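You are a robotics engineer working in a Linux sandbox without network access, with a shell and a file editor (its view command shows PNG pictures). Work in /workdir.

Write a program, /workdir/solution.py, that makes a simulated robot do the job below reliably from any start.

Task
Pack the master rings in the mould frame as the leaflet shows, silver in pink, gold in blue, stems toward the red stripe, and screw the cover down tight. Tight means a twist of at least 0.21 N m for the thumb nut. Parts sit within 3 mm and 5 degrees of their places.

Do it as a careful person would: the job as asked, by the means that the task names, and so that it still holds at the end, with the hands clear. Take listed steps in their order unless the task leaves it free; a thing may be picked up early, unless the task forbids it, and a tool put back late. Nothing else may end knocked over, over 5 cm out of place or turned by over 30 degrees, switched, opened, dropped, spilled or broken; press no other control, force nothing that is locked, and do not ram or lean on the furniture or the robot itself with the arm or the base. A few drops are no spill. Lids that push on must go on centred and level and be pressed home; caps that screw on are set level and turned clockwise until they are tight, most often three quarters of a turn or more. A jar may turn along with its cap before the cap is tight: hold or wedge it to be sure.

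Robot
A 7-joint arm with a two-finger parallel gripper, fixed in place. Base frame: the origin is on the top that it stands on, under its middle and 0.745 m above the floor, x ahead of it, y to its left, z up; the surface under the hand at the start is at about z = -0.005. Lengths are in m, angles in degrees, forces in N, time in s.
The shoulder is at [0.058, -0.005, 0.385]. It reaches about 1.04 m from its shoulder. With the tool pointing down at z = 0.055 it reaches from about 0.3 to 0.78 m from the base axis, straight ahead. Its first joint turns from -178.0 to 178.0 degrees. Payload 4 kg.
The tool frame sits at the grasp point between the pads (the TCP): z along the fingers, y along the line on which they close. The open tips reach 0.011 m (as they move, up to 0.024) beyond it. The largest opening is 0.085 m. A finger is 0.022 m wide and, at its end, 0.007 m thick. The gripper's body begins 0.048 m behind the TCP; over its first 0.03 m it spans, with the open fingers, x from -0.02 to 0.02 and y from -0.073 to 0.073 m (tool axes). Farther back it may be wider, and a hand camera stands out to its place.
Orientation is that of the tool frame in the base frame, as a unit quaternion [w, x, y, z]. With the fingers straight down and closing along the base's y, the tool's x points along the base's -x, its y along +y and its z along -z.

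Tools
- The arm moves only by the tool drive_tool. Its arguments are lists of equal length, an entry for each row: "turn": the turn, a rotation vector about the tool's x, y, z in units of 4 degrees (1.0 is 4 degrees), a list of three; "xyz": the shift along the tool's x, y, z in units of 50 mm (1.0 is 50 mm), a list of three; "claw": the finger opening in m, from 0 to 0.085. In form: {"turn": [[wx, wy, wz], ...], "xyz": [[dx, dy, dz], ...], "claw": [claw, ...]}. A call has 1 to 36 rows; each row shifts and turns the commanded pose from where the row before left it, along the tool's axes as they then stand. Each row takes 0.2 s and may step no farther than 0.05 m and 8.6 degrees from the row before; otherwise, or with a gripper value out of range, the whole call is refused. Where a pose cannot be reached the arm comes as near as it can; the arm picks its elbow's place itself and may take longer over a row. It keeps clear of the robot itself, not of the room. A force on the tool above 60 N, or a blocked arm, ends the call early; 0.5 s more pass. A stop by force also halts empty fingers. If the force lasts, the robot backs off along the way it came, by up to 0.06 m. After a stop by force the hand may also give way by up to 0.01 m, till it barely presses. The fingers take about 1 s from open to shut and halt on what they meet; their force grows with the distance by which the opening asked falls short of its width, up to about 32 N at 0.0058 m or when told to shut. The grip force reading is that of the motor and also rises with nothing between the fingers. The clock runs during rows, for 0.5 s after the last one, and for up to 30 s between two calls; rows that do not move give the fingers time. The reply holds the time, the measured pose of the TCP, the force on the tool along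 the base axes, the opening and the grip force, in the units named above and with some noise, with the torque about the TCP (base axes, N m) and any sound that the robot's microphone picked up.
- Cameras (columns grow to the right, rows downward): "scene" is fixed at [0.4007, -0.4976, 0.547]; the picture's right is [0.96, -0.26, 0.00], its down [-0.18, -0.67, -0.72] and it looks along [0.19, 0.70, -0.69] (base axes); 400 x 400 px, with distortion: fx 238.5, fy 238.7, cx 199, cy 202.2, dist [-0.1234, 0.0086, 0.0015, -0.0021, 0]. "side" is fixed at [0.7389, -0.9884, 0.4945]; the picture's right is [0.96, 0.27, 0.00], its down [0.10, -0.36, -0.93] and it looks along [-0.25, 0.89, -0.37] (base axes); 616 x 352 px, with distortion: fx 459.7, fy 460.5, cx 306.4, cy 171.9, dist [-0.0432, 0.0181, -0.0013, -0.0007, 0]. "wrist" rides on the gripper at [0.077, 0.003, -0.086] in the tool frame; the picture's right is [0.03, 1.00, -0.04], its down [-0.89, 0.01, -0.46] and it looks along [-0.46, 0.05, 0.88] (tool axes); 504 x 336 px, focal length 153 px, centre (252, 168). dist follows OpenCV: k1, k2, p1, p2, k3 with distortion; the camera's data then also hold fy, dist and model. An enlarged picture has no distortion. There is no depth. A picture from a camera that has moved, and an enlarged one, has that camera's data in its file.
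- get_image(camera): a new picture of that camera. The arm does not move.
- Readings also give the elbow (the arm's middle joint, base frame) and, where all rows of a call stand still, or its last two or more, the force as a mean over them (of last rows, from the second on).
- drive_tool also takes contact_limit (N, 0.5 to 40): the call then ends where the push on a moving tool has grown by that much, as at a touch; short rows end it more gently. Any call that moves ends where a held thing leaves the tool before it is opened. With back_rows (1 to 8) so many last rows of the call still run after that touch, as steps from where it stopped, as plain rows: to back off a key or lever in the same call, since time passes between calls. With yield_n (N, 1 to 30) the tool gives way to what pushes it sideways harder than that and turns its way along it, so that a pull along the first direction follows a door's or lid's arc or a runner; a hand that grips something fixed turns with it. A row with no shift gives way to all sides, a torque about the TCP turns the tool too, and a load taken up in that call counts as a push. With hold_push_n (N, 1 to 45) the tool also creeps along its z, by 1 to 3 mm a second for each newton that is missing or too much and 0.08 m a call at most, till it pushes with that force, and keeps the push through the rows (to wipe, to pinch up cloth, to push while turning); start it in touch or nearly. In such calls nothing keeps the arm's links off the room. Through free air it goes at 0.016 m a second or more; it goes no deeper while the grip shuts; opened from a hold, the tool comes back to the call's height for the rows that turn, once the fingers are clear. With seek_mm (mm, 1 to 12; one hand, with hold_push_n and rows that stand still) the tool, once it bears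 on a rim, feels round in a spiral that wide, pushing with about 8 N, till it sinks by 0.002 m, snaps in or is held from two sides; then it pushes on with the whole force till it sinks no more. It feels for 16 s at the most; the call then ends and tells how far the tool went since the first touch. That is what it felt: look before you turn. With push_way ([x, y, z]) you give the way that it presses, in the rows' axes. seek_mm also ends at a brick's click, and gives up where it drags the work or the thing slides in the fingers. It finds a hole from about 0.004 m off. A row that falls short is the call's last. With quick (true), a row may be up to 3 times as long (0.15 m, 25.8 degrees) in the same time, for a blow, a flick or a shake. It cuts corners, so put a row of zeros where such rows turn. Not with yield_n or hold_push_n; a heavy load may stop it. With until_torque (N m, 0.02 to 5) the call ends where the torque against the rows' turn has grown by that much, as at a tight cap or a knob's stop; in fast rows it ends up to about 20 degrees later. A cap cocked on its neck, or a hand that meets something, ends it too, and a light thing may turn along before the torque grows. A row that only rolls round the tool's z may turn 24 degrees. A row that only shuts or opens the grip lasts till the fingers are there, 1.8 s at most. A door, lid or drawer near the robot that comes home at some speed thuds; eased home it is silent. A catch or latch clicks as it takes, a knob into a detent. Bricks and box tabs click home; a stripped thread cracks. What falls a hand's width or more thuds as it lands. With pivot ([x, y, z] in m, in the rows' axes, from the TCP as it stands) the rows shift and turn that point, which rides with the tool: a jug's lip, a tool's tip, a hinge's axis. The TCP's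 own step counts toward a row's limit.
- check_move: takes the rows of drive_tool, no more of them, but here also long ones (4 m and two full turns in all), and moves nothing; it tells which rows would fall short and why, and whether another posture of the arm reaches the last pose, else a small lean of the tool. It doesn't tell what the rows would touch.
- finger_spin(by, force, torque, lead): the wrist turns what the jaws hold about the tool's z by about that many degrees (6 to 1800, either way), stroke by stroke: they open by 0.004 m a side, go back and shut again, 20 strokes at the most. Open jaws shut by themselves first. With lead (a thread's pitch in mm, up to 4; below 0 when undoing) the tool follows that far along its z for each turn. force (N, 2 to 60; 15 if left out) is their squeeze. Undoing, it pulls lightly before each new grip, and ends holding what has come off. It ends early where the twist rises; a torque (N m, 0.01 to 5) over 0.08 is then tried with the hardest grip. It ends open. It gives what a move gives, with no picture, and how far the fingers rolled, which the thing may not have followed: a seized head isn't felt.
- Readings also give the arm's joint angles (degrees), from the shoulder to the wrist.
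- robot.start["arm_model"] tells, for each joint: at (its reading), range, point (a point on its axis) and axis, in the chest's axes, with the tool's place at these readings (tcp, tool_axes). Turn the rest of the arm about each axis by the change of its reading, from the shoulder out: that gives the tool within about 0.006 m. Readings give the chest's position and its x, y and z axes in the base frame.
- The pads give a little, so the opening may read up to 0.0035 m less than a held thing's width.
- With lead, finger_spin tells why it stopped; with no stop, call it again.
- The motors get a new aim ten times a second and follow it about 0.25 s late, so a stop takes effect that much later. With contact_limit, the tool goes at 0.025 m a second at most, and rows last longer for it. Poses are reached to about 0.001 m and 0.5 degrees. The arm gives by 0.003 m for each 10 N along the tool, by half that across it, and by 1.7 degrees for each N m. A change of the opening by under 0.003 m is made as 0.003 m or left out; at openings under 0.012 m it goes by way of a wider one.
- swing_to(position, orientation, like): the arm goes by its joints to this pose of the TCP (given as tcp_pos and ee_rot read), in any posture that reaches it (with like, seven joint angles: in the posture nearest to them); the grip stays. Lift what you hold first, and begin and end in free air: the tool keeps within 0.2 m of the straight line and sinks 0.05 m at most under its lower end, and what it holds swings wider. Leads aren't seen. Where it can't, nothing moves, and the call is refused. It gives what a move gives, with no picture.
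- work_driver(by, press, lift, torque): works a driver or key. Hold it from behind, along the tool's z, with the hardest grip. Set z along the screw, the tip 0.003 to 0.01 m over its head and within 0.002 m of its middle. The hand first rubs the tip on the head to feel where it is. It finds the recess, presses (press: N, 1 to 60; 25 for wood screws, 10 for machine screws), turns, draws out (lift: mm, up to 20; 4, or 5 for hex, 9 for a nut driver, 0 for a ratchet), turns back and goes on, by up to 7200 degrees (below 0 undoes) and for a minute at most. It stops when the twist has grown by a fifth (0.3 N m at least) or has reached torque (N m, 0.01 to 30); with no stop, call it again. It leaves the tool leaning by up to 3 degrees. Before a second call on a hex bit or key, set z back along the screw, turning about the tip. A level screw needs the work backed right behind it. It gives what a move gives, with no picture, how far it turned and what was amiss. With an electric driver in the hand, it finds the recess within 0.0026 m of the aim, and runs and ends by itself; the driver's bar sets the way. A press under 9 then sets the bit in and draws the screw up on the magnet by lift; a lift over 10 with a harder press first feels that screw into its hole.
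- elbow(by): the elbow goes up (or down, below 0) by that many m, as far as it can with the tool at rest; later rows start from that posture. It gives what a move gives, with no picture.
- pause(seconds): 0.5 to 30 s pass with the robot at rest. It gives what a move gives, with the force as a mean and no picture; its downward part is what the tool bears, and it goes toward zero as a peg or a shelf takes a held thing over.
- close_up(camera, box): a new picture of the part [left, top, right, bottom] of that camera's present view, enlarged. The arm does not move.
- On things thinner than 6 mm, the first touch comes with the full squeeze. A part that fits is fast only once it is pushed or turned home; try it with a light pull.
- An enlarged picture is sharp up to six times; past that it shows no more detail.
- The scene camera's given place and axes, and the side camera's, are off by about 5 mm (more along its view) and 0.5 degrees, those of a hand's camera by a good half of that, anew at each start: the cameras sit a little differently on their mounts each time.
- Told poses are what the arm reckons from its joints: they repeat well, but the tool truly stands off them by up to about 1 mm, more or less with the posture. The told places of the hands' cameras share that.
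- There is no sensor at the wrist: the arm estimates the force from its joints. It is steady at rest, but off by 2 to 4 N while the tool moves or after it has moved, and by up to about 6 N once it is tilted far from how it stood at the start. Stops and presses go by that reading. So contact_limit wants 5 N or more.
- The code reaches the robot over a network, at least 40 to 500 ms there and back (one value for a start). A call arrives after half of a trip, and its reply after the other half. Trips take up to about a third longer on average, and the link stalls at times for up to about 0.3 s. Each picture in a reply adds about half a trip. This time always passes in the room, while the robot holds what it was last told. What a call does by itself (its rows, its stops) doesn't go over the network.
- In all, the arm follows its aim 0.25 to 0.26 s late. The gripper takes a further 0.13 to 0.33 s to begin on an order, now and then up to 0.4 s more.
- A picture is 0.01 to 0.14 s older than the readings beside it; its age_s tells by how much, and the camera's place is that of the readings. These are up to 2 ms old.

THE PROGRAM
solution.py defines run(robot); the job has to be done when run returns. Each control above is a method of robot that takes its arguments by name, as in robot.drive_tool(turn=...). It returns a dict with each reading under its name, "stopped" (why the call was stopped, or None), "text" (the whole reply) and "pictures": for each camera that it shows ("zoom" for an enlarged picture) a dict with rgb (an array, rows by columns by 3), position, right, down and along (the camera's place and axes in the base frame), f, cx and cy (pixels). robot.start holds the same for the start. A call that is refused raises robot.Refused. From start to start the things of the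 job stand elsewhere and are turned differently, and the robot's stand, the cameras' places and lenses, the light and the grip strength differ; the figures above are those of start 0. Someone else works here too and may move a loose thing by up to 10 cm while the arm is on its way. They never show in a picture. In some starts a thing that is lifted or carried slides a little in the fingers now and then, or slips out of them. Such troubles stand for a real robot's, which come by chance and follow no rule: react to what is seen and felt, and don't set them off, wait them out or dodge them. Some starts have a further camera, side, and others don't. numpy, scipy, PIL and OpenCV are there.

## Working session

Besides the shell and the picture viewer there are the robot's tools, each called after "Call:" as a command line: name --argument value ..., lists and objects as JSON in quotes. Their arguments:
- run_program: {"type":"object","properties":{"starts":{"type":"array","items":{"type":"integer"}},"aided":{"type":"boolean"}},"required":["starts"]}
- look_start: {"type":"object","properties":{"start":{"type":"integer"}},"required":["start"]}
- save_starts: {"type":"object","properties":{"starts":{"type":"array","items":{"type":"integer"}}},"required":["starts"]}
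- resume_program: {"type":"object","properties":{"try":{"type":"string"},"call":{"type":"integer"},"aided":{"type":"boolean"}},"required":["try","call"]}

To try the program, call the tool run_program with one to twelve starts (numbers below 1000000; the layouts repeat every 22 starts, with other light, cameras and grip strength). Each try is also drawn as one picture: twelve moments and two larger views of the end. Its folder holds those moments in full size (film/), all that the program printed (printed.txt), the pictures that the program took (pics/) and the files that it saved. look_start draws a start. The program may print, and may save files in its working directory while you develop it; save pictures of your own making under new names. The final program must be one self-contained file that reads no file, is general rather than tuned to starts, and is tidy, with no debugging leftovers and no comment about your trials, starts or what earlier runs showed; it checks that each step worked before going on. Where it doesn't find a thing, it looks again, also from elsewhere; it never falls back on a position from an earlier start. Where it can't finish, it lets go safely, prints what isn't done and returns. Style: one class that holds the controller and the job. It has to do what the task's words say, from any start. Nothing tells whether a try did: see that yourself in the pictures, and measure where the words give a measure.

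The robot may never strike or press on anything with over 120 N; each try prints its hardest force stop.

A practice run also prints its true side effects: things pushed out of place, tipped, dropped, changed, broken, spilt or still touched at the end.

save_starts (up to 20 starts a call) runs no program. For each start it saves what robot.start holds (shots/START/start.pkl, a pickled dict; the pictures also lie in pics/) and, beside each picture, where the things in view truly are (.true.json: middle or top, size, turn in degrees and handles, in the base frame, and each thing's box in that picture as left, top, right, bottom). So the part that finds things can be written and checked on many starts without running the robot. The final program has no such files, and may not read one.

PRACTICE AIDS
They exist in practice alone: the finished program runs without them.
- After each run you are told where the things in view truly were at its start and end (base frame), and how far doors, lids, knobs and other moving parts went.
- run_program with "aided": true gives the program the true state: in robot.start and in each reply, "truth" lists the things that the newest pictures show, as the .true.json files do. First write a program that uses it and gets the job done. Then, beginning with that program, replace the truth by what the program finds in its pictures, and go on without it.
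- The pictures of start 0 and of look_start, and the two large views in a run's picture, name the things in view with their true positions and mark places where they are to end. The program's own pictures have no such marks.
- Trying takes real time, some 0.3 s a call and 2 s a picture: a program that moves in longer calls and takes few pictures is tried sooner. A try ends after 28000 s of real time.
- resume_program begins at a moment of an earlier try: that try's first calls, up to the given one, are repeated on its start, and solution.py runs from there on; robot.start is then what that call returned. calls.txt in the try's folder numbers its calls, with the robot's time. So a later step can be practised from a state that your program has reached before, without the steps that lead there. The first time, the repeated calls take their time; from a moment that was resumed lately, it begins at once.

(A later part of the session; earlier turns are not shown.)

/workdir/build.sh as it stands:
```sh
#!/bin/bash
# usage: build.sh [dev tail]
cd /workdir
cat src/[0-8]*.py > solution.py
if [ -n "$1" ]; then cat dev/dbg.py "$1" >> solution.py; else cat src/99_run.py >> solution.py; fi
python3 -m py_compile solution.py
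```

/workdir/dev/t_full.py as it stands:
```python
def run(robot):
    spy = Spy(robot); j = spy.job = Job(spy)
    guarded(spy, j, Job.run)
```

```bash
cd /workdir && cat src/70_handling.py
```

```text
    # ------------------------------------------------------------ handling

    def hold(self, kind, yaw, tilt, depth, offset=0.0, skew=0.0):
        """A way to hold a part: the tool's pose on it, and the width between the fingers.

        offset moves the fingers along the part; by skew the part turns as they close.
        """
        widths = {"frame": 2 * WINDOW_X - WINDOW[0], "cover": KNOB,
                  "ring": STEM_WIDTH if offset else SIZE["ring"][0]}
        width = self.unit * widths.get(kind, SIZE[kind][int(yaw % 180 == 0)])
        pose, tip = self.attitude(yaw, tilt, 0), self.tip(width)
        face = self.apply(pose, self.shell((-0.011, 0, tip - 0.038), (0.011, 0, tip), MM))
        top = face[:, 2].min() + depth * MM
        pose[:3, 3] = *-face[face[:, 2] < top, :2].mean(axis=0), -top
        pose = self.shift(0, offset * self.unit, KNOB_HEIGHT * self.unit * (kind == "cover")) @ pose
        spare = (8 if kind == "ring" else 12) * MM + 0.03 * np.sin(np.radians(abs(skew)))
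        grip = inv(pose)
        if kind == "lying pin":
            kind, side = "pin", np.sign(offset)
            top = np.multiply(SIZE["lying pin"], (0, side, -1)) * self.unit / 2
            grip = grip @ self.shift(*top) @ self.turn(X, -90 * side)
        return SimpleNamespace(kind=kind, pose=self.turn(Z, skew) @ pose, grip=grip, width=width,
                               opening=np.clip(width + spare, 0.0125, OPEN), depth=depth * MM,
                               side=(yaw, offset))

    @staticmethod
    def slack(kind):
        """How far the fingers open to let go. Wider round a ring, they would wedge in the frame."""
        return (1.8 if kind == "ring" else 4.5) * MM

    def effort(self, tool, gap, boxes, rise):
        """A cost for working at a pose and coming down to it from a height."""
        cost = self.strain(tool)
        if np.isfinite(cost):
            cost = max(cost, self.strain(self.above(tool, rise))) + self.risk(tool, gap, boxes)
        return cost

    def best_turn(self, kind, seat, grip, width, boxes):
        """Of the ways round that a part may take its seat, the easiest, and its cost."""
        def tool(turn):
            return self.above(self.base.pose @ turn, HANDLING[kind].release * self.unit) @ inv(grip)

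        def twist(turn):
            outward = self.wrist(tool(turn))
            return (1 - outward @ tool(turn)[:3, 0] / norm(outward)) / 2

        def effort(turn):
            return self.effort(tool(turn), width + self.slack(kind), boxes, 0.06)

        best = self.cheapest([(twist(turn), turn) for turn in self.turns(kind, seat)], effort)
        return best, np.inf if best is None else effort(best)

    @staticmethod
    def styles(kind, direct):
        """The arguments of hold, with their costs, for seating a part directly or for shifting it."""
        handling = HANDLING[kind]
        sides = [(0, yaw, 0) for yaw in handling.yaws]
        skews = (0, 8, -8, 15, -15) if kind in RUBBER and not direct else (0,)
        if kind in RUBBER:
            sides += [(abs(offset) / 20, yaw, offset)
                      for yaw in handling.yaws for offset in (8, -8, 15, -15)]
            sides += [] if direct else [(5, 0, 0), (5, 180, 0)]
        if kind == "ring":
            sides += [(12, yaw, -24) for yaw in handling.yaws]
            sides += [] if direct else [(4, yaw, 0) for yaw in (55, 125, 235, 305)]
        if kind == "lying pin":
            sides = [(0, yaw, offset) for yaw in handling.yaws for offset in (10, -10)]
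        for (cost, yaw, offset), skew, tilt in itertools.product(sides, skews, range(-40, 66, 5)):
            if not direct or abs(tilt) <= handling.tilt:
                depth = handling.depth + min(abs(tilt) / 20, 1.5)
                if kind in RUBBER and not direct:
                    depth = 9.0
                if kind == "ring" and offset:
                    depth = 5.0
                yield (cost + max(tilt / 10, -tilt / 6) + abs(skew) / 4,
                       (kind, yaw, tilt, depth, offset, skew))

    def choose_hold(self, part, seat):
        """The best hold on a part, and whether it serves to put the part into its seat."""
        here, there = self.scenery(), self.scenery([part])

        def seating(hold):
            return self.best_turn(hold.kind, seat, hold.grip, hold.width, there)[1]

        def effort(option):
            hold = self.hold(*option[0])
            cost = (self.effort(part.pose @ hold.pose, hold.opening, here, 0.04)
                    + 8 * part.misses.count(hold.side))
            return cost + seating(hold) if option[1] and cost < 120 else cost

        options, detour = [], 0
        if seat is not None:
            direct = sorted(self.styles(part.kind, True))
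            options += [(cost, (style, True)) for cost, style in direct]
            detour = 10 + min(20, *(seating(self.hold(*style)) for _, style in direct[:10]))
        if "pin" not in part.kind:
            options += [(cost + detour, (style, False)) for cost, style in self.styles(part.kind, False)]
        option = self.cheapest(options, effort, 120)
        if option is None:
            raise self.Trouble(f"the {part.kind} cannot be reached")
        return self.hold(*option[0]), option[1]

    def close_in(self, part, hover):
        """Comes to a tool pose given in a part's frame, measuring the part on the way.

        Views in the hand's last attitude come first, since they share the arm's errors.
        A plate in the hand may hide the mould from near by; then the far view has to do.
        """
        expected, tool, near = part.pose, part.pose @ hover, None
        far = (self.face(part, [tool], [tool], distance=0.13 + self.extent(part.kind))
               and self.sight(part, 0.015))
        if far:
            self.relocate(part, far[1])
            near = self.try_travel(part.pose @ hover) and self.sight(part, 0.015)
        if near and self.measure(part, [far, near]):
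            self.relocate(part, self.fit([near], part.kind, (1, 1, 0, 0, 0, 0.2), part, pose=part.pose))
        elif near or not far or self.held is None or self.held.kind not in ("frame", "cover"):
            self.relocate(part, expected)
            if not self.inspect(part, 0.015):
                self.relocate(part, expected)
                raise self.Trouble(f"the {part.kind} is not where it was")
        distance, angle = self.difference(expected, part.pose)
        if distance > 8 * MM or angle > 9:
            raise self.Trouble(f"the {part.kind} has moved")
        distance, angle = self.difference(self.tool, part.pose @ hover)
        if distance > 6 * MM or angle > 6:
            self.travel(part.pose @ hover)

    def pick(self, part, hold):
        """Takes a part and lifts it clear."""
        self.set_claw(hold.opening)
        self.close_in(part, self.above(hold.pose, hold.depth + 0.022))
        tool = part.pose @ hold.pose
        self.settle(self.above(tool, hold.depth + 2 * MM), 0.4 * MM)
        part.misses.append(hold.side)
        touched = self.feel(tool, 3 * MM)
        if self.difference(self.tool, tool)[0] > 2 * MM:
            raise self.Trouble(f"the fingers do not get round the {part.kind}")
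        if (part.kind in SUNK and not touched and not self.lies_on(part, self.base)
                and self.difference(self.tool, tool)[0] > 0.4 * MM):
            self.settle(tool, 0.25 * MM)
        self.set_claw(hold.width - 3.5 * MM if part.kind in RUBBER else 0)
        if abs(self.gap - hold.width) > 4 * MM or not self.squeezing():
            raise self.Trouble(f"the fingers missed the {part.kind}")
        part.kind, part.fallen, part.misses = hold.kind, False, []
        part.pose = part.origin = tool @ hold.grip
        self.held, self.grip, self.width = part, hold.grip.copy(), hold.width
        self.grip[::2, 3] = (inv(self.tool) @ part.pose)[::2, 3]
        for x in {"frame": (-50, -25, 0, 25, 50), "bed": (0,)}.get(part.kind, ()):
            self.vacated.append(self.apply(part.pose, X * x * self.unit)[:2])
        self.lift(0.035)

    def check_grip(self):
        """Measures how the held part sits in the fingers.

        One view cannot tell a shift from a slide down, and the latter is far likelier.
        """
        part, kind = self.held, self.held.kind
        model = f"held {kind}" if kind in ("pin", "ring") else kind
        points = self.apply(self.tool, self.load())
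        view = self.look(np.vstack([points + 8 * MM, points - 8 * MM, points - 0.012 * Z]))
        tool = self.tool_in(view)
        pinch = self.apply(tool, Z * (self.tip(self.gap) - HANDLING[kind].depth * MM / 2))
        pinch = self.shift(*pinch) @ self.attitude(self.bearing(tool[:3, 1]) + 90, 0, 0)
        freedom = (0.25, 0.4, 1.5, 0.3, 1.5, 0.3 if kind in ROUND else 1)
        known = tool @ self.grip

        def fitted(slide):
            slid = pinch @ self.motion((slide[0], 0, slide[1], 0, slide[2], 0)) @ inv(pinch) @ known
            return self.fit([(view, slid)], model, freedom, part, (6, 4, 3, 2), pivot=pinch)

        slides = [(np.abs(slide) @ (0.04, 0.01, 0.006) + 0.08 * any(slide), slide) for slide in SLIDES]
        slide = self.cheapest(slides, lambda slide: 1 - self.likeness(view, model, fitted(slide), part), 0.5)
        if slide is not None:
            pose = fitted(slide)
            self.grip = inv(tool) @ self.above(pose, min(0, known[2, 3] - pose[2, 3]))

    def release(self):
        """Lets the held part go where it is, and lifts the fingers clear."""
        part, self.held = self.held, None
        part.pose = self.tool @ self.grip
        self.set_claw(max(self.gap, self.width - 0.3 * MM) + self.slack(part.kind))
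        self.lift(0.035)

    def place(self, seat):
        """Puts the held part into its seat, which is given in the base's frame."""
        part, kind, handling = self.held, self.held.kind, HANDLING[self.held.kind]
        host = self.every("frame")[0] if kind in SUNK else self.base
        entry, release = handling.entry * self.unit, handling.release * self.unit
        self.check_grip()
        seat, _ = self.best_turn(kind, seat, self.grip, self.width, self.scenery())
        if seat is None:
            raise self.Trouble(f"the seat of the {kind} is out of reach")
        self.close_in(host, self.above(inv(host.seat) @ seat, entry + 0.015) @ inv(self.grip))
        for distance, direction in NUDGES:
            self.check_grip()
            nudge = self.shift(*self.turn(Z, direction)[:3, 0] * distance * MM)
            tool = self.base.pose @ seat @ nudge @ inv(self.grip)
            self.settle(self.above(tool, entry + 1.5 * MM))
            touched = self.feel(self.above(tool, -5 * MM), 2 * MM)
            if touched and -3.5 * MM < self.tool[2, 3] - tool[2, 3] < release:
                self.release()
                part.pose = self.base.pose @ seat
                return
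            self.move(self.above(tool, entry + 6 * MM), 5 * MM)
        raise self.Trouble(f"the {kind} does not go in")

    def clearing(self):
        """A pose for the held part where a larger one lay and it is easy to take, or None."""
        kind, boxes, options = self.held.kind, self.scenery(), []
        upright, load = self.hold(kind, 90, 0, HANDLING[kind].depth), self.load()
        for spot, yaw in itertools.product(self.vacated, range(0, 360, 15)):
            pose = self.shift(*spot, self.table + SIZE[kind][2] * self.unit) @ self.turn(Z, yaw)
            points = self.apply(pose @ inv(self.grip), load)
            space = min(self.distances(points, boxes).min(), self.room(points).min())
            options.append((self.difference(self.tool @ self.grip, pose)[1] / 180
                            + 30 * max(0, 1 - space / 0.025) ** 2, pose))

        def effort(pose):
            tool = self.above(pose, 3 * MM) @ inv(self.grip)
            return self.effort(tool, self.gap + 6 * MM, boxes, 0.05) + min(
                self.effort(pose @ turn @ upright.pose, upright.opening, boxes, 0.05)
                for turn in (np.eye(4), self.turn(Z, 180)))

        return self.cheapest(options, effort, 30)

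    def set_aside(self):
        """Puts the held part down on a free spot, or else where it was taken from."""
        part, pose = self.held, self.clearing()
        pose = part.origin if pose is None else pose
        tool = pose @ inv(self.grip)
        self.travel(self.above(tool, 0.04))
        self.settle(self.above(tool, 0.015))
        lowest = self.apply(tool, self.skin(self.gap)[0])[:, 2].min()
        self.feel(self.above(tool, max(0.5 * MM, self.table + MM - lowest)), 3 * MM)
        self.release()
        part.pose = pose

    # ------------------------------------------------------------ screwing

    def stroke_plan(self, nut):
        """The holds, STROKE_STEP apart, of the longest clear stroke on a nut."""
        boxes, best = self.scenery([nut]), []
        home = self.above(nut.pose, -self.thread_left(nut))
        heading = self.bearing(nut.pose[:3, 3] - SHOULDER) - self.bearing(nut.pose[:3, 0])
        for tilt in (0, -8, 8, -15, 15):
            run = []
            for yaw in np.arange(132, -133, -STROKE_STEP):
                hold = self.hold("nut", heading + yaw, tilt, HANDLING["nut"].depth)
                clear = self.effort(home @ hold.pose, hold.opening, boxes, 0.04) < 2.5
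                run = run + [hold] if clear else []
                best = max(best, run, key=len)
            if len(best) > 9:
                break
        if len(best) < 7:
            raise self.Trouble("there is no room to turn the nut")
        return best

    def thread_left(self, nut):
        """How far a nut is above the cover."""
        return nut.pose[2, 3] - SIZE["nut"][2] * self.unit - self.every("cover")[0].pose[2, 3]

    def twists(self, poses):
        """The twist readings at rest after each small turn along the poses."""
        readings = []
        for start, end in zip(poses, poses[1:]):
            for pose in self.between(start, end, degrees=3):
                self.follow([pose])
                readings.append(self.reply["moment"][2])
        return readings

    def stroke(self, nut, holds, sense=1, test=False):
        """Turns a nut through holds, and goes back open. Tells whether the nut resisted.

        A test measures the twist against that of the same turns with open fingers.
        """
        lead = sense * PITCH * self.unit * STROKE_STEP / 360
        sinks = np.minimum(lead * np.arange(len(holds)), max(0, self.thread_left(nut)))
        poses = [self.above(nut.pose, -sink) @ hold.pose for sink, hold in zip(sinks, holds)]
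        if test:
            idle = np.mean(self.twists(poses[:3])[1:])
            self.set_claw(0)
            resisted = max(self.twists(poses[2:7])) - idle > TIGHT
        else:
            self.set_claw(0)
            resisted = bool(self.follow(poses[1:], until_torque=2 * TIGHT if sense > 0 else 1.0))
        self.set_claw(holds[0].width + 8 * MM)
        reached = np.argmin([self.difference(self.tool, pose)[1] for pose in poses])
        nut.pose = self.above(nut.pose, -sinks[reached])
        self.follow([nut.pose @ hold.pose for hold in [*holds[reached::-2], holds[0]]], quick=True)
        return resisted

    def straddle(self, nut, hold):
        """Brings the open fingers down beside a nut on its stud."""
        self.set_claw(hold.opening)
        self.close_in(nut, self.above(hold.pose, 0.03))
        self.settle(self.above(nut.pose @ hold.pose, hold.depth + 2 * MM), 0.3 * MM)
        self.feel(nut.pose @ hold.pose, 3 * MM)

    def tighten(self, nut):
        """Screws a nut down. Tells whether it has passed the test of its twist twice."""
        holds, passed = self.stroke_plan(nut), 0
        self.straddle(nut, holds[0])
        for _ in range(8 + int(3000 / STROKE_STEP / (len(holds) - 1))):
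            if self.stroke(nut, holds) or self.thread_left(nut) < 0.1 * MM:
                passed = passed + 1 if self.stroke(nut, holds, test=True) else 0
            if passed == 2:
                break
        self.lift(0.035)
        return passed == 2

    def unscrew(self, nut):
        """Turns a nut back till it is off the thread."""
        holds = self.stroke_plan(nut)[::-1]
        self.straddle(nut, holds[0])
        for _ in range(4 + int(3000 / STROKE_STEP / (len(holds) - 1))):
            if self.thread_left(nut) < (NUT_TRAVEL + PITCH) * self.unit:
                self.stroke(nut, holds, -1)
        self.lift(0.035)
```

```bash
cd /workdir && cat src/80_job.py src/99_run.py
```

```text
    # ------------------------------------------------------------- the job

    def resting_ways(self, part):
        """The kinds and poses that a part may have after a fall onto the table or another part."""
        kind = "lying pin" if "pin" in part.kind else part.kind
        flat = self.shift(*part.pose[:2, 3], self.table) @ self.turn(Z, self.bearing(part.pose[:3, 0]))
        return [(kind, self.above(flat, (floor + SIZE[kind][2]) * self.unit)) for floor in (0, 14, 30)]

    def find_again(self, part):
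        """Looks for a part nearby and then everywhere. Tells whether it was found."""
        def found(kind, pose, radius):
            part.kind = kind
            self.relocate(part, pose)
            if self.inspect(part, radius):
                return True
            part.kind = known[0]
            self.relocate(part, known[1])
            return False

        known = part.kind, part.pose
        ways = [] if part.seat is not None else self.resting_ways(part)
        if part.fallen:
            ways = ways + [known] + [(part.kind, part.origin)] * (part.kind == "pin")
        elif found(*known, 0.02) or found(*known, 0.13):
            return True
        else:
            ways, part.fallen = [known] + ways, part.seat is None
        if any(found(*way, radius) for radius in (0.05, 0.14) for way in ways):
            return True
        if self.held:
            self.set_aside()
        for roll in (0, 25):
            _, views = self.survey(roll)
            for kind, level in [(kind, pose[2, 3]) for kind, pose in ways[:2]]:
                poses = self.candidates(kind, views, level)[:4]
                if any(found(kind, self.above(pose, level - pose[2, 3]), 0.03) for pose in poses):
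                    return True
        return False

    def fetch(self, part, seat):
        """Gets a part into the hand in a way that suits its seat."""
        if part.kind == "nut" and seat is not None and self.at_seat(part, seat, 4 * MM, 0):
            self.unscrew(part)
        for other in self.every("nut"):
            if (other.seat is None and self.lies_on(other, part, 8 * MM)
                    and other.pose[2, 3] > part.pose[2, 3] + 8 * MM and self.find_again(other)):
                self.fetch(other, None)
        for _ in range(1 if seat is None else 3):
            hold, direct = self.choose_hold(part, seat)
            self.pick(part, hold)
            if direct:
                return
            self.set_aside()
        if seat is not None:
            raise self.Trouble(f"the {part.kind} cannot be taken the right way")

    def at_seat(self, part, seat, distance, angle):
        """Whether a part is over or in its seat, within a distance and an angle."""
        step = inv(self.nearest_turn(part.kind, self.base.pose @ seat, part.pose)) @ part.pose
        return (part.kind != "lying pin" and norm(step[:2, 3]) < distance
                and (part.kind in ROUND or abs(self.bearing(step[:3, 0])) < angle))

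    def confirm(self, part, seat):
        """Checks that a part sits in its seat. Parts in the frame are pressed home for that."""
        if part.kind in SUNK:
            frame, goal = self.every("frame")[0], self.base.pose @ seat
            spots = (-4,) if part.kind == "ring" else (20, -20)
            heights = [self.probe(goal @ self.shift(0, y * self.unit, 0), True) for y in spots]
            sighting = self.face(frame, distance=0.17) and self.sight(frame, 0.015)
            if not sighting:
                if self.find_again(self.base):
                    self.probe(frame.pose, True)
                raise self.Trouble("the frame is not where it was")
            view, pose = sighting
            self.relocate(frame, pose)
            part.pose = self.fit([(view, self.base.pose @ seat)], part.kind, (1, 1, 0, 0, 0, 1.5), part)
            seated = (-2 * MM < min(heights) and max(heights) < SEATED + 0.4 * MM
                      and self.likeness(view, part.kind, part.pose, part) > 0.5)
        else:
            seated = (self.inspect(part, 0.01)
                      and abs(part.pose[2, 3] - (self.base.pose @ seat)[2, 3]) < 2 * MM)
        if not seated or not self.at_seat(part, seat, 2.5 * MM, 4):
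            raise self.Trouble(f"the {part.kind} does not sit in its place")
        measured = inv(self.base.pose) @ part.pose
        part.seat = measured if part.kind in SUNK else self.nearest_turn(part.kind, seat, measured)
        part.pose, part.fallen = self.base.pose @ part.seat, False

    def withdraw(self):
        """Frees the fingers of what they are not meant to hold, and lifts them."""
        if self.held is None:
            self.set_claw(max(self.claw, self.gap + 5 * MM * self.squeezing()))
        self.lift(np.clip(self.table + 0.12 - self.tool[2, 3], 0, 0.06))

    def install(self, part, seat):
        """Brings a part to its seat, trying again after mishaps."""
        trouble, confirmations = None, 0
        entrance = self.above(seat, NUT_TRAVEL * self.unit * (part.kind == "nut"))
        for attempt in range(ATTEMPTS):
            try:
                if attempt:
                    self.withdraw()
                    if self.held and (self.held is not part or attempt % 2 == 0):
                        self.set_aside()
                    if not (self.find_again(self.base) and (self.held or self.find_again(part))):
                        break
                if self.held or confirmations == 2 or not self.at_seat(part, seat, 4 * MM, 8):
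                    confirmations = 0
                    if self.held is None:
                        self.fetch(part, entrance)
                    self.place(entrance)
                firm = part.kind != "nut" or self.tighten(part)
                confirmations += 1
                self.confirm(part, seat)
                if not firm:
                    self.faults.append("a nut is down but does not show the full twist")
                return
            except self.Trouble as error:
                trouble = error
        raise trouble

    def assemble(self):
        self.take_stock()
        while self.steps:
            kind, colour, position = self.steps[0]
            part = next(part for part in self.every(kind) if part.seat is None and part.colour == colour)
            seat = self.shift(*np.multiply(position, self.unit))
            if kind == "ring":
                bed = min(self.every("bed"), key=lambda bed: self.difference(bed.seat, seat)[0])
                seat = bed.seat @ self.shift(0, RECESS_Y * self.unit, 0)
            self.install(part, seat)
            self.steps.pop(0)

    def retire(self):
        """Puts down what the hand holds, and takes the hand clear."""
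        for _ in range(3):
            try:
                self.withdraw()
                if self.held is None:
                    return
                self.set_aside()
            except (self.Trouble, self.robot.Refused) as error:
                print(f"While letting go: {error}.")

    def run(self):
        try:
            self.assemble()
        except (self.Trouble, self.robot.Refused) as error:
            names = [f"{colour or ''} {kind}".strip() for kind, colour, _ in self.steps]
            self.faults += [str(error), f"not in place: {', '.join(names)}"]
        self.retire()
        print(f"Not done: {'; '.join(self.faults)}." if self.faults
              else "The mould is packed, and both nuts are tight.")

def run(robot):
    Job(robot).run()
```

```bash
cd /workdir && ./build.sh dev/t_full.py && cat src/00_head.py src/60_finding.py
```

```text
"""Packs two master rings in a double mould frame and screws the cover down."""
import itertools
from collections import namedtuple
from types import SimpleNamespace

import cv2
import numpy as np
from numpy.linalg import inv, norm
from scipy import fft, ndimage
from scipy.spatial.transform import Rotation

MM = 1e-3
X, Y, Z = np.eye(3)
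DOWN = np.diag([1.0, -1.0, -1.0, 1.0])

# The parts' proportions in mm; their common scale is measured on the base.
# A part's origin is the middle of its top face, and its -y faces the stripe.
SIZE = {
    "base": (184.0, 120.0, 13.0),
    "frame": (170.4, 92.9, 18.4),
    "cover": (170.4, 92.9, 4.6),
    "bed": (44.6, 69.8, 11.5),
    "pad": (44.5, 69.7, 6.6),
    "ring": (22.0, 22.0, 6.0),
    "pin": (7.4, 7.4, 38.6),
    "lying pin": (7.4, 38.6, 7.4),
    "nut": (28.2, 28.2, 14.5),
    "block": (164.6, 42.8, 15.5),
}
STUD_X, STUD_HEIGHT, PIN_Y, HOLE_DEPTH = 75.6, 41.0, 36.9, 7.4
WINDOW_X, WINDOW = 31.5, (45.7, 70.9)
RECESS_Y, RECESS, RECESS_DEPTH = 11.5, 23.7, 6.0
STEM, STEM_WIDTH = 38.7, 2.6
KNOB, KNOB_HEIGHT = 23.0, 21.5
ROUND, KEYED = ("pin", "nut"), ("bed", "ring")
RUBBER, SUNK = ("bed", "pad"), ("bed", "ring", "pad")
STOCK = {"base": 1, "frame": 1, "cover": 1, "nut": 2, "bed": 2, "pad": 2, "ring": 2, "block": 1, "pin": 2}
# How high the tops of the parts that wait on rests are over the table.
RAISED = {"pad": 19.0, "ring": 26.0, "pin": 42.0}

# How each kind is held and put in: the turns of the hand on it, the hand's greatest tilt, how
# deep the fingers take it, how high over its seat it meets the mould, and how near to its
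# seat it has to get before it is let go (degrees and mm).
Handling = namedtuple("Handling", "yaws tilt depth entry release")
HANDLING = {
    "pin": Handling(range(0, 360, 15), 50, 12.0, HOLE_DEPTH, 2.5),
    "lying pin": Handling((90, 270), 65, 5.2, HOLE_DEPTH, 2.5),
    "frame": Handling((90, 270), 40, 15.0, STUD_HEIGHT, 5.0),
    "bed": Handling((90, 270), 25, 4.5, 18.4, 15.0),
    "ring": Handling((90, 270), 15, 3.7, RECESS_DEPTH, 5.8),
    "pad": Handling((90, 270), 10, 3.3, 6.9, 5.4),
    "cover": Handling(range(0, 360, 15), 40, 15.0, 22.6, 4.0),
    "nut": Handling(range(0, 360, 15), 50, 9.0, 9.0, 4.0),
}
# Where a part is tried in turn, as a distance in mm and a direction from its seat.
NUDGES = [(0, 0), (0, 0), *itertools.product((0.7,), range(0, 360, 90)),
          *itertools.product((1.5,), range(0, 360, 60))]
PITCH, NUT_TRAVEL = 1.25, 9.0
# How a fallen part may lean, in degrees about its x and y.
LEANS = ((0, 0), (15, 0), (-15, 0), (0, 12), (0, -12))
# How a held part may have slid: along the fingers' width and down (mm), and round (degrees).
SLIDES = [*itertools.product((0,), (0, 2, 4, 6, 8, 11), (0, 6, -6, 12, -12, 20, -20)),
          *itertools.product((3, -3, 6, -6), (0,), (0,))]
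STROKE_STEP = 8.25
SEATED = 1.1 * MM
TIGHT = 0.21
ATTEMPTS = 9

# The leaflet's order: each part's kind and colour, and its seat on the base in mm.
STEPS = (
    ("pin", None, (0, PIN_Y, 31.2)), ("pin", None, (0, -PIN_Y, 31.2)),
    ("frame", None, (0, 0, 18.4)),
    ("bed", "pink", (-WINDOW_X, 0, 11.5)), ("bed", "blue", (WINDOW_X, 0, 11.5)),
    ("ring", "silver", (-WINDOW_X, RECESS_Y, 11.5)), ("ring", "gold", (WINDOW_X, RECESS_Y, 11.5)),
    ("pad", "pink", (-WINDOW_X, 0, 18.1)), ("pad", "blue", (WINDOW_X, 0, 18.1)),
    ("cover", None, (0, 0, 23.0)),
    ("nut", None, (STUD_X, 0, 37.5)), ("nut", None, (-STUD_X, 0, 37.5)),
)

# The robot's own measures in m.
OPEN = 0.085
SHOULDER = np.array([0.06, 0.0, 0.385])
UPPER_ARM, FOREARM, WRIST = 0.4208, 0.3144, 0.3095
NEAREST, FARTHEST = 0.252, 0.728
STAND = (((-0.095, -0.125, 0.06), (0.118, 0.214, 0.1)),
         ((0.015, -0.045, 0.1), (0.105, 0.045, 0.3)),
         ((-0.095, 0.125, 0.1), (-0.03, 0.195, 1.0)))
ELBOW_FENCE = (((1, 0, 0), 0.11), ((1, -0.6, 0), 0.04))

# The grid on which the room is mapped.
CELL, CORNER, CELLS = 0.01, np.array([-0.6, -1.2, -0.04]), (190, 240, 56)


class Job:
    """The controller and the job."""

    class Trouble(Exception):
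        """A step did not work out."""

    def __init__(self, robot):
        self.robot = robot
        self.tool = self.joints = self.gap = self.reply = None
        self.base = self.held = self.grip = self.width = None
        self.note(robot.start)
        self.claw = OPEN
        model, chest = robot.start["arm_model"], self.shift(*robot.start["chest position"])
        chest[:3, :3] = np.transpose(robot.start["chest axes"])
        tool = self.shift(*model["tcp"])
        tool[:3, :3] = Rotation.from_matrix(np.transpose(model["tool_axes"])).as_matrix()
        self.arm = SimpleNamespace(
            at=np.array(model["at"]), limits=np.add(model["range"], (1, -1)).T,
            points=self.apply(chest, model["point"]), axes=model["axis"] @ chest[:3, :3].T,
            tool=chest @ tool)
        self.lens = self.develop(robot.start["pictures"]["wrist"])
        self.mount = inv(self.tool) @ self.lens.told
        self.correction = np.eye(4)
        self.unit, self.table = MM, -5 * MM
        self.parts, self.rests, self.vacated = [], [], []
        self.heights = self.field = None
        self.skins = {}
        self.steps, self.faults = list(STEPS), []

    # ------------------------------------------------------------ geometry

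    @staticmethod
    def turn(axis, degrees):
        pose = np.eye(4)
        pose[:3, :3] = cv2.Rodrigues(np.radians(degrees) * np.asarray(axis, float))[0]
        return pose

    @staticmethod
    def shift(x, y, z):
        pose = np.eye(4)
        pose[:3, 3] = x, y, z
        return pose

    @classmethod
    def motion(cls, step):
        """The pose for a shift in mm and a rotation vector in degrees."""
        return cls.shift(*np.multiply(step[:3], MM)) @ cls.turn(step[3:6], 1.0)

    @staticmethod
    def apply(pose, points):
        return np.asarray(points) @ pose[:3, :3].T + pose[:3, 3]

    @staticmethod
    def rotation_vector(pose):
        return Rotation.from_matrix(pose[:3, :3]).as_rotvec(degrees=True)

    @staticmethod
    def bearing(vector):
        return np.degrees(np.arctan2(vector[1], vector[0]))

    @staticmethod
    def wrap(degrees):
        return (degrees + 180.0) % 360.0 - 180.0

    @classmethod
    def difference(cls, first, second):
        """The distance in m and the angle in degrees between two poses."""
        step = inv(first) @ second
        return norm(step[:3, 3]), norm(cls.rotation_vector(step))

    @classmethod
    def attitude(cls, heading, tilt, roll):
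        """The tool pointing down and by tilt toward a heading, its camera side rolled from it."""
        return cls.turn(Z, heading) @ cls.turn(Y, -tilt) @ cls.turn(Z, roll) @ DOWN

    @classmethod
    def above(cls, pose, height):
        return cls.shift(0, 0, height) @ pose

    @classmethod
    def box(cls, pose, low, high):
        """A box as its inverse pose and its half sizes."""
        low, high = np.asarray(low, float), np.asarray(high, float)
        return inv(pose @ cls.shift(*(low + high) / 2)), np.abs(high - low) / 2

    # ------------------------------------------------------------- finding

    def vantage(self, part, attitudes, unlike, distance=0.2, spread=0.42):
        """A tool pose from which a part is seen well, and differently than from other poses."""
        target, boxes, load = part.pose[:3, 3], self.scenery(), self.load()
        if attitudes is None:
            attitudes = [self.attitude(self.bearing(target - SHOULDER), tilt, roll)
                         for tilt in (-15, 0, 15, 30, 45, 60) for roll in range(-135, 136, 45)]
        others = [target - (tool @ self.mount)[:3, 3] for tool in unlike]
        rays = itertools.product((0.1, -0.2, -0.45), (0, 0.45, -0.45), (1,))
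        options = []
        for attitude, ray, times in itertools.product(attitudes, rays, (1, 1.3, 1.7, 2.2)):
            sight, tool = attitude[:3, :3] @ ray / norm(ray), attitude.copy()
            tool[:3, 3] = target - sight * distance * times - attitude[:3, :3] @ self.mount[:3, 3]
            apart = [norm(sight - other / norm(other)) for other in others]
            options.append((2 * times + 8 * (1 + sight[2]) + self.difference(self.tool, tool)[1] / 150
                            + 20 * max(0, spread - min(apart, default=spread)), tool))

        def drawbacks(tool):
            strain = self.strain(tool)
            if np.isinf(strain):
                return strain
            view = self.foresee(tool)
            eye = self.eye(view)[:3, 3]
            model = np.vstack(self.edges(part.kind, self.apply(inv(part.pose), eye)))
            seen = self.visible(view, self.apply(part.pose, model[:, :3] * self.unit),
                                self.blockers(view, part))
            screened = self.room(np.linspace(eye, target, 30)[:-3]).min() < 0.015
            low = max(0, self.table + 0.1 - tool[2, 3])
            return (strain + 8 * (1 - seen.mean()) + 5 * screened + 500 * low
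                    + 3 * self.risk(tool, self.gap, boxes, [load], 20 * MM))

        return self.cheapest(options, drawbacks, 30)

    def face(self, part, attitudes=None, unlike=(), **wishes):
        """Goes to a vantage on a part. Tells whether one could be reached."""
        for _ in range(3):
            tool = self.vantage(part, attitudes, unlike, **wishes)
            if tool is None or self.try_travel(tool):
                return tool is not None
            unlike = [*unlike, tool]
        return False

    def sight(self, part, radius):
        """Looks for a part within radius of its pose. Returns a view and a pose, or None."""
        centre, kind = part.pose[:3, 3], part.kind
        view = self.look(self.around(centre, radius + self.extent(kind)))

        def fitted(pose, freedom, reaches, bonus):
            pose = self.fit([(view, pose)], kind, freedom, part, reaches)
            return self.likeness(view, kind, pose, part) + bonus, pose

        def ranked():
            return sorted(hits, key=lambda hit: -hit[0])

        hits = [fitted(part.pose, (3, 3, part.seat is None, 0, 0, 3), (6, 4, 3, 2), 0.03)]
        if hits[0][0] < 0.9:
            hits += self.detect(view, kind, centre, radius, part, most=5)
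        if ranked()[0][0] < 0.9 and part.fallen:
            for (_, pose), (x, y) in itertools.product(hits[:4], LEANS):
                hits.append(fitted(pose @ self.motion((0, 0, 0, x, y, 0)), (9,) * 6,
                                   (12, 8, 6, 4, 3, 2), -0.1))
        for score, pose in ranked():
            colour = self.rubber_colour(view, pose) if kind in RUBBER else part.colour
            if score > 0.6 and part.colour in (None, colour) and not self.taken(part, view, pose):
                part.colour = colour
                return view, self.nearest_turn(kind, pose, part.pose)
        return None

    def turns(self, kind, pose):
        """The poses in which a part has the same outline."""
        step = 15 if kind in ROUND else 360 if kind in KEYED else 180
        return [pose @ self.turn(Z, yaw) for yaw in range(0, 360, step)]

    def nearest_turn(self, kind, pose, other):
        return min(self.turns(kind, pose), key=lambda turn: self.difference(turn, other)[1])

    def off_sight(self, view, pose, part):
        """How far a part is from the line of sight to a pose."""
        eye = self.eye(view)[:3, 3]
        ray = (pose[:3, 3] - eye) / norm(pose[:3, 3] - eye)
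        return norm(np.cross(part.pose[:3, 3] - eye, ray))

    def taken(self, part, view, pose):
        """Whether what a view shows at a pose is a known twin of the part."""
        return any(other is not part and self.off_sight(view, pose, other) < 0.012
                   for other in self.every(part.kind))

    def relocate(self, part, pose):
        """Notes a part's new pose; the parts of the mould go along with each other."""
        part.pose = pose
        for other in self.parts:
            if other.seat is not None and part.seat is not None:
                other.pose = pose @ inv(part.seat) @ other.seat

    def measure(self, part, sightings):
        """Works out a part's pose from several sightings. Tells whether they agree."""
        tilt = 9 * any(pose[2, 2] < 0.9999 for _, pose in sightings)
        freedom = (9, 9, 9 * (part.seat is None), tilt, tilt, 9)
        self.relocate(part, self.fit(sightings, part.kind, freedom, part, reaches=()))
        return all(self.off_sight(*sighting, part) < 1.8 * MM for sighting in sightings)

    def inspect(self, part, radius):
        """Looks at a part from two sides and measures it. Tells whether it is there."""
        sightings, tools = [], [self.tool]
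        while len(sightings) < 2 and len(tools) < 3 + len(sightings):
            if not self.face(part, None, tools, distance=max(0.2, 2 * (radius + self.extent(part.kind)))):
                return False
            tools.append(self.tool)
            sighting = self.sight(part, radius)
            if sighting:
                sightings.append(sighting)
                self.relocate(part, sighting[1])
                radius = 0.02
        if len(sightings) < 2 or not self.measure(part, sightings):
            return False
        if part.kind == "ring":
            part.warmth = np.mean([self.tint(view, "ring", part.pose) @ (1, -1) for view, _ in sightings])
        return -3 * MM < part.pose[2, 3] - SIZE[part.kind][2] * self.unit - self.table < 0.06

    @staticmethod
    def new_part(kind, pose):
        return SimpleNamespace(kind=kind, pose=pose, origin=pose, seat=None, fallen=False,
                               colour=None, warmth=0.0, misses=[])

    def find_base(self, views):
        """Finds the base, and measures the parts' scale and the camera's mounting on it."""
        for pose in self.candidates("base", views, self.level("base"))[:3]:
            base, sightings = self.new_part("base", pose), []
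            heading = self.bearing(pose[:3, 3] - SHOULDER)
            for roll, distance in ((0, 0.42), (-120, 0.24), (-120, 0.18), (-40, 0.18), (-40, 0.3),
                                   (40, 0.18), (40, 0.18), (120, 0.18), (120, 0.24)):
                attitudes = [self.attitude(heading, tilt, roll) for tilt in (0, 10)]
                lately = [self.tool_in(view) for view, _ in sightings[-3:]]
                if not self.face(base, attitudes, lately, distance=distance, spread=0.8):
                    continue
                view = self.look(self.around(base.pose[:3, 3], 0.125 if sightings else 0.2))
                hits = [hit for rise in (-0.035, 0, 0.035) for hit in self.detect(
                    view, "base", base.pose[:3, 3] + Z * rise * distance, 0.12)]
                score, seeming = max(hits, key=lambda hit: hit[0], default=(0, None))
                if score > 0.6:
                    if norm((seeming - base.pose)[:2, 3]) > 0.025:
                        sightings = []
                    sightings.append((view, seeming))
                    base.pose = self.above(seeming, pose[2, 3] - seeming[2, 3])
            if len(sightings) > 5 and self.calibrate(base, sightings):
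                base.seat, self.base = np.eye(4), base
                self.parts.append(base)
                return
            self.unit, self.correction = MM, np.eye(4)
        raise self.Trouble("the base is not to be seen")

    def calibrate(self, base, sightings):
        def agreed():
            return np.median([self.likeness(view, "base", base.pose) for view, _ in sightings]) > 0.6

        base.pose = self.fit(sightings, "base", (20, 20, 20, 0, 0, 9), calibrate=True)
        if not agreed():
            return False
        sightings = [(view, base.pose) for view, _ in sightings]
        felt = self.above(base.pose, self.probe(base.pose))
        base.pose = self.fit(sightings, "base", (9, 9, 0, 0, 0, 9), pose=felt, calibrate=True)
        self.table = base.pose[2, 3] - SIZE["base"][2] * self.unit
        return agreed()

    def probe(self, pose, home=False):
        """Feels for a face with the shut fingers, and returns its height over pose.

        With home, a face that stands high is pressed and rubbed in circles till it sinks in.
        """
        boxes, options = self.scenery(self.every("ring") + self.every("pad") + self.every("bed")), []
        for yaw, tilt in itertools.product(range(0, 360, 90), range(-20, 21, 4)):
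            tool = pose @ self.attitude(yaw, tilt, 0) @ self.shift(0, 0, -self.tip(0))
            tool = self.above(tool, 0.011 * np.sin(np.radians(abs(tilt))))
            options.append((abs(tilt) / 2 + self.difference(self.tool, tool)[1] / 200, tool))
        tool = self.cheapest(options, lambda tool: self.effort(self.above(tool, 4 * MM), 0, boxes, 0.05))
        if tool is None:
            raise self.Trouble("the mould is out of reach")
        self.travel(self.above(tool, 0.04))
        self.set_claw(0)
        self.feel(self.above(tool, 0.012), 5 * MM, 12)
        heights = [np.inf]
        for attempt in range(5):
            self.feel(self.above(tool, -0.012), 1 * MM, 6)
            self.rest()
            heights.append(self.tool[2, 3] - tool[2, 3])
            if heights[-1] < SEATED if home else abs(heights[-1] - heights[-2]) < 0.5 * MM:
                break
            if home and 0 < attempt < 4:
                self.follow([self.tool] * 3, hold_push_n=12, seek_mm=5)
            self.lift(4 * MM)
        self.lift(0.04)
        return heights[-1] if home else np.mean(heights[-2:])

    def gather(self, kind, poses, radius):
        """Inspects poses until no part of a kind lacks."""
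        for pose in poses:
            part = self.new_part(kind, pose)
            free = kind in ROUND or not any(
                self.lies_on(part, other) for other in self.parts if other.kind not in ROUND)
            if len(self.every(kind)) < STOCK[kind] and free and self.inspect(part, radius):
                self.parts.append(part)

    def lies_on(self, part, other, margin=0.0):
        """Whether a part's middle is within the outline of another."""
        offset = np.abs(self.apply(inv(other.pose), part.pose[:3, 3]))[:2]
        return part is not other and np.all(offset < np.multiply(SIZE[other.kind][:2], self.unit / 2) + margin)

    def every(self, kind):
        return [part for part in self.parts if part.kind == kind]

    def search(self, roll):
        """Surveys the table, and inspects what may be the things that still lack."""
        sweeps, views = self.survey(roll)
        if self.base is None:
            self.heights = self.relief(sweeps)
            self.map_room(0.08)
            self.find_base(views)
            self.heights = self.relief(sweeps)
        for kind, count in STOCK.items():
            if kind != "pin" and len(self.every(kind)) < count:
                self.gather(kind, self.candidates(kind, views, self.level(kind))[:count + 3], 0.03)
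        for block in self.every("block"):
            middle = self.shift(*block.pose[:2, 3], self.level("pin"))
            self.gather("pin", [middle] * 4, self.extent("block"))
            if len(self.every("pin")) < 2:
                self.parts = [part for part in self.parts if part is not block]

    def take_stock(self):
        """Finds the base and all the parts, looking again from elsewhere for any that lack."""
        for roll in (0, 25, -25, 0):
            try:
                self.search(roll)
            except self.Trouble:
                self.lift(0.03)
            lacking = [kind for kind, count in STOCK.items() if len(self.every(kind)) < count]
            if not lacking:
                break
        else:
            raise self.Trouble("not found: " + ", ".join(lacking))
        silver, gold = sorted(self.every("ring"), key=lambda ring: ring.warmth)
        silver.colour, gold.colour = "silver", "gold"
        for part in self.every("ring") + self.every("pad"):
            x, y, height = np.divide(SIZE[part.kind], (2, 2, 1)) * self.unit
            self.rests.append(self.box(part.pose, (-x, -y, self.table - part.pose[2, 3]), (x, y, -height)))
        self.map_room(0.03)
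```

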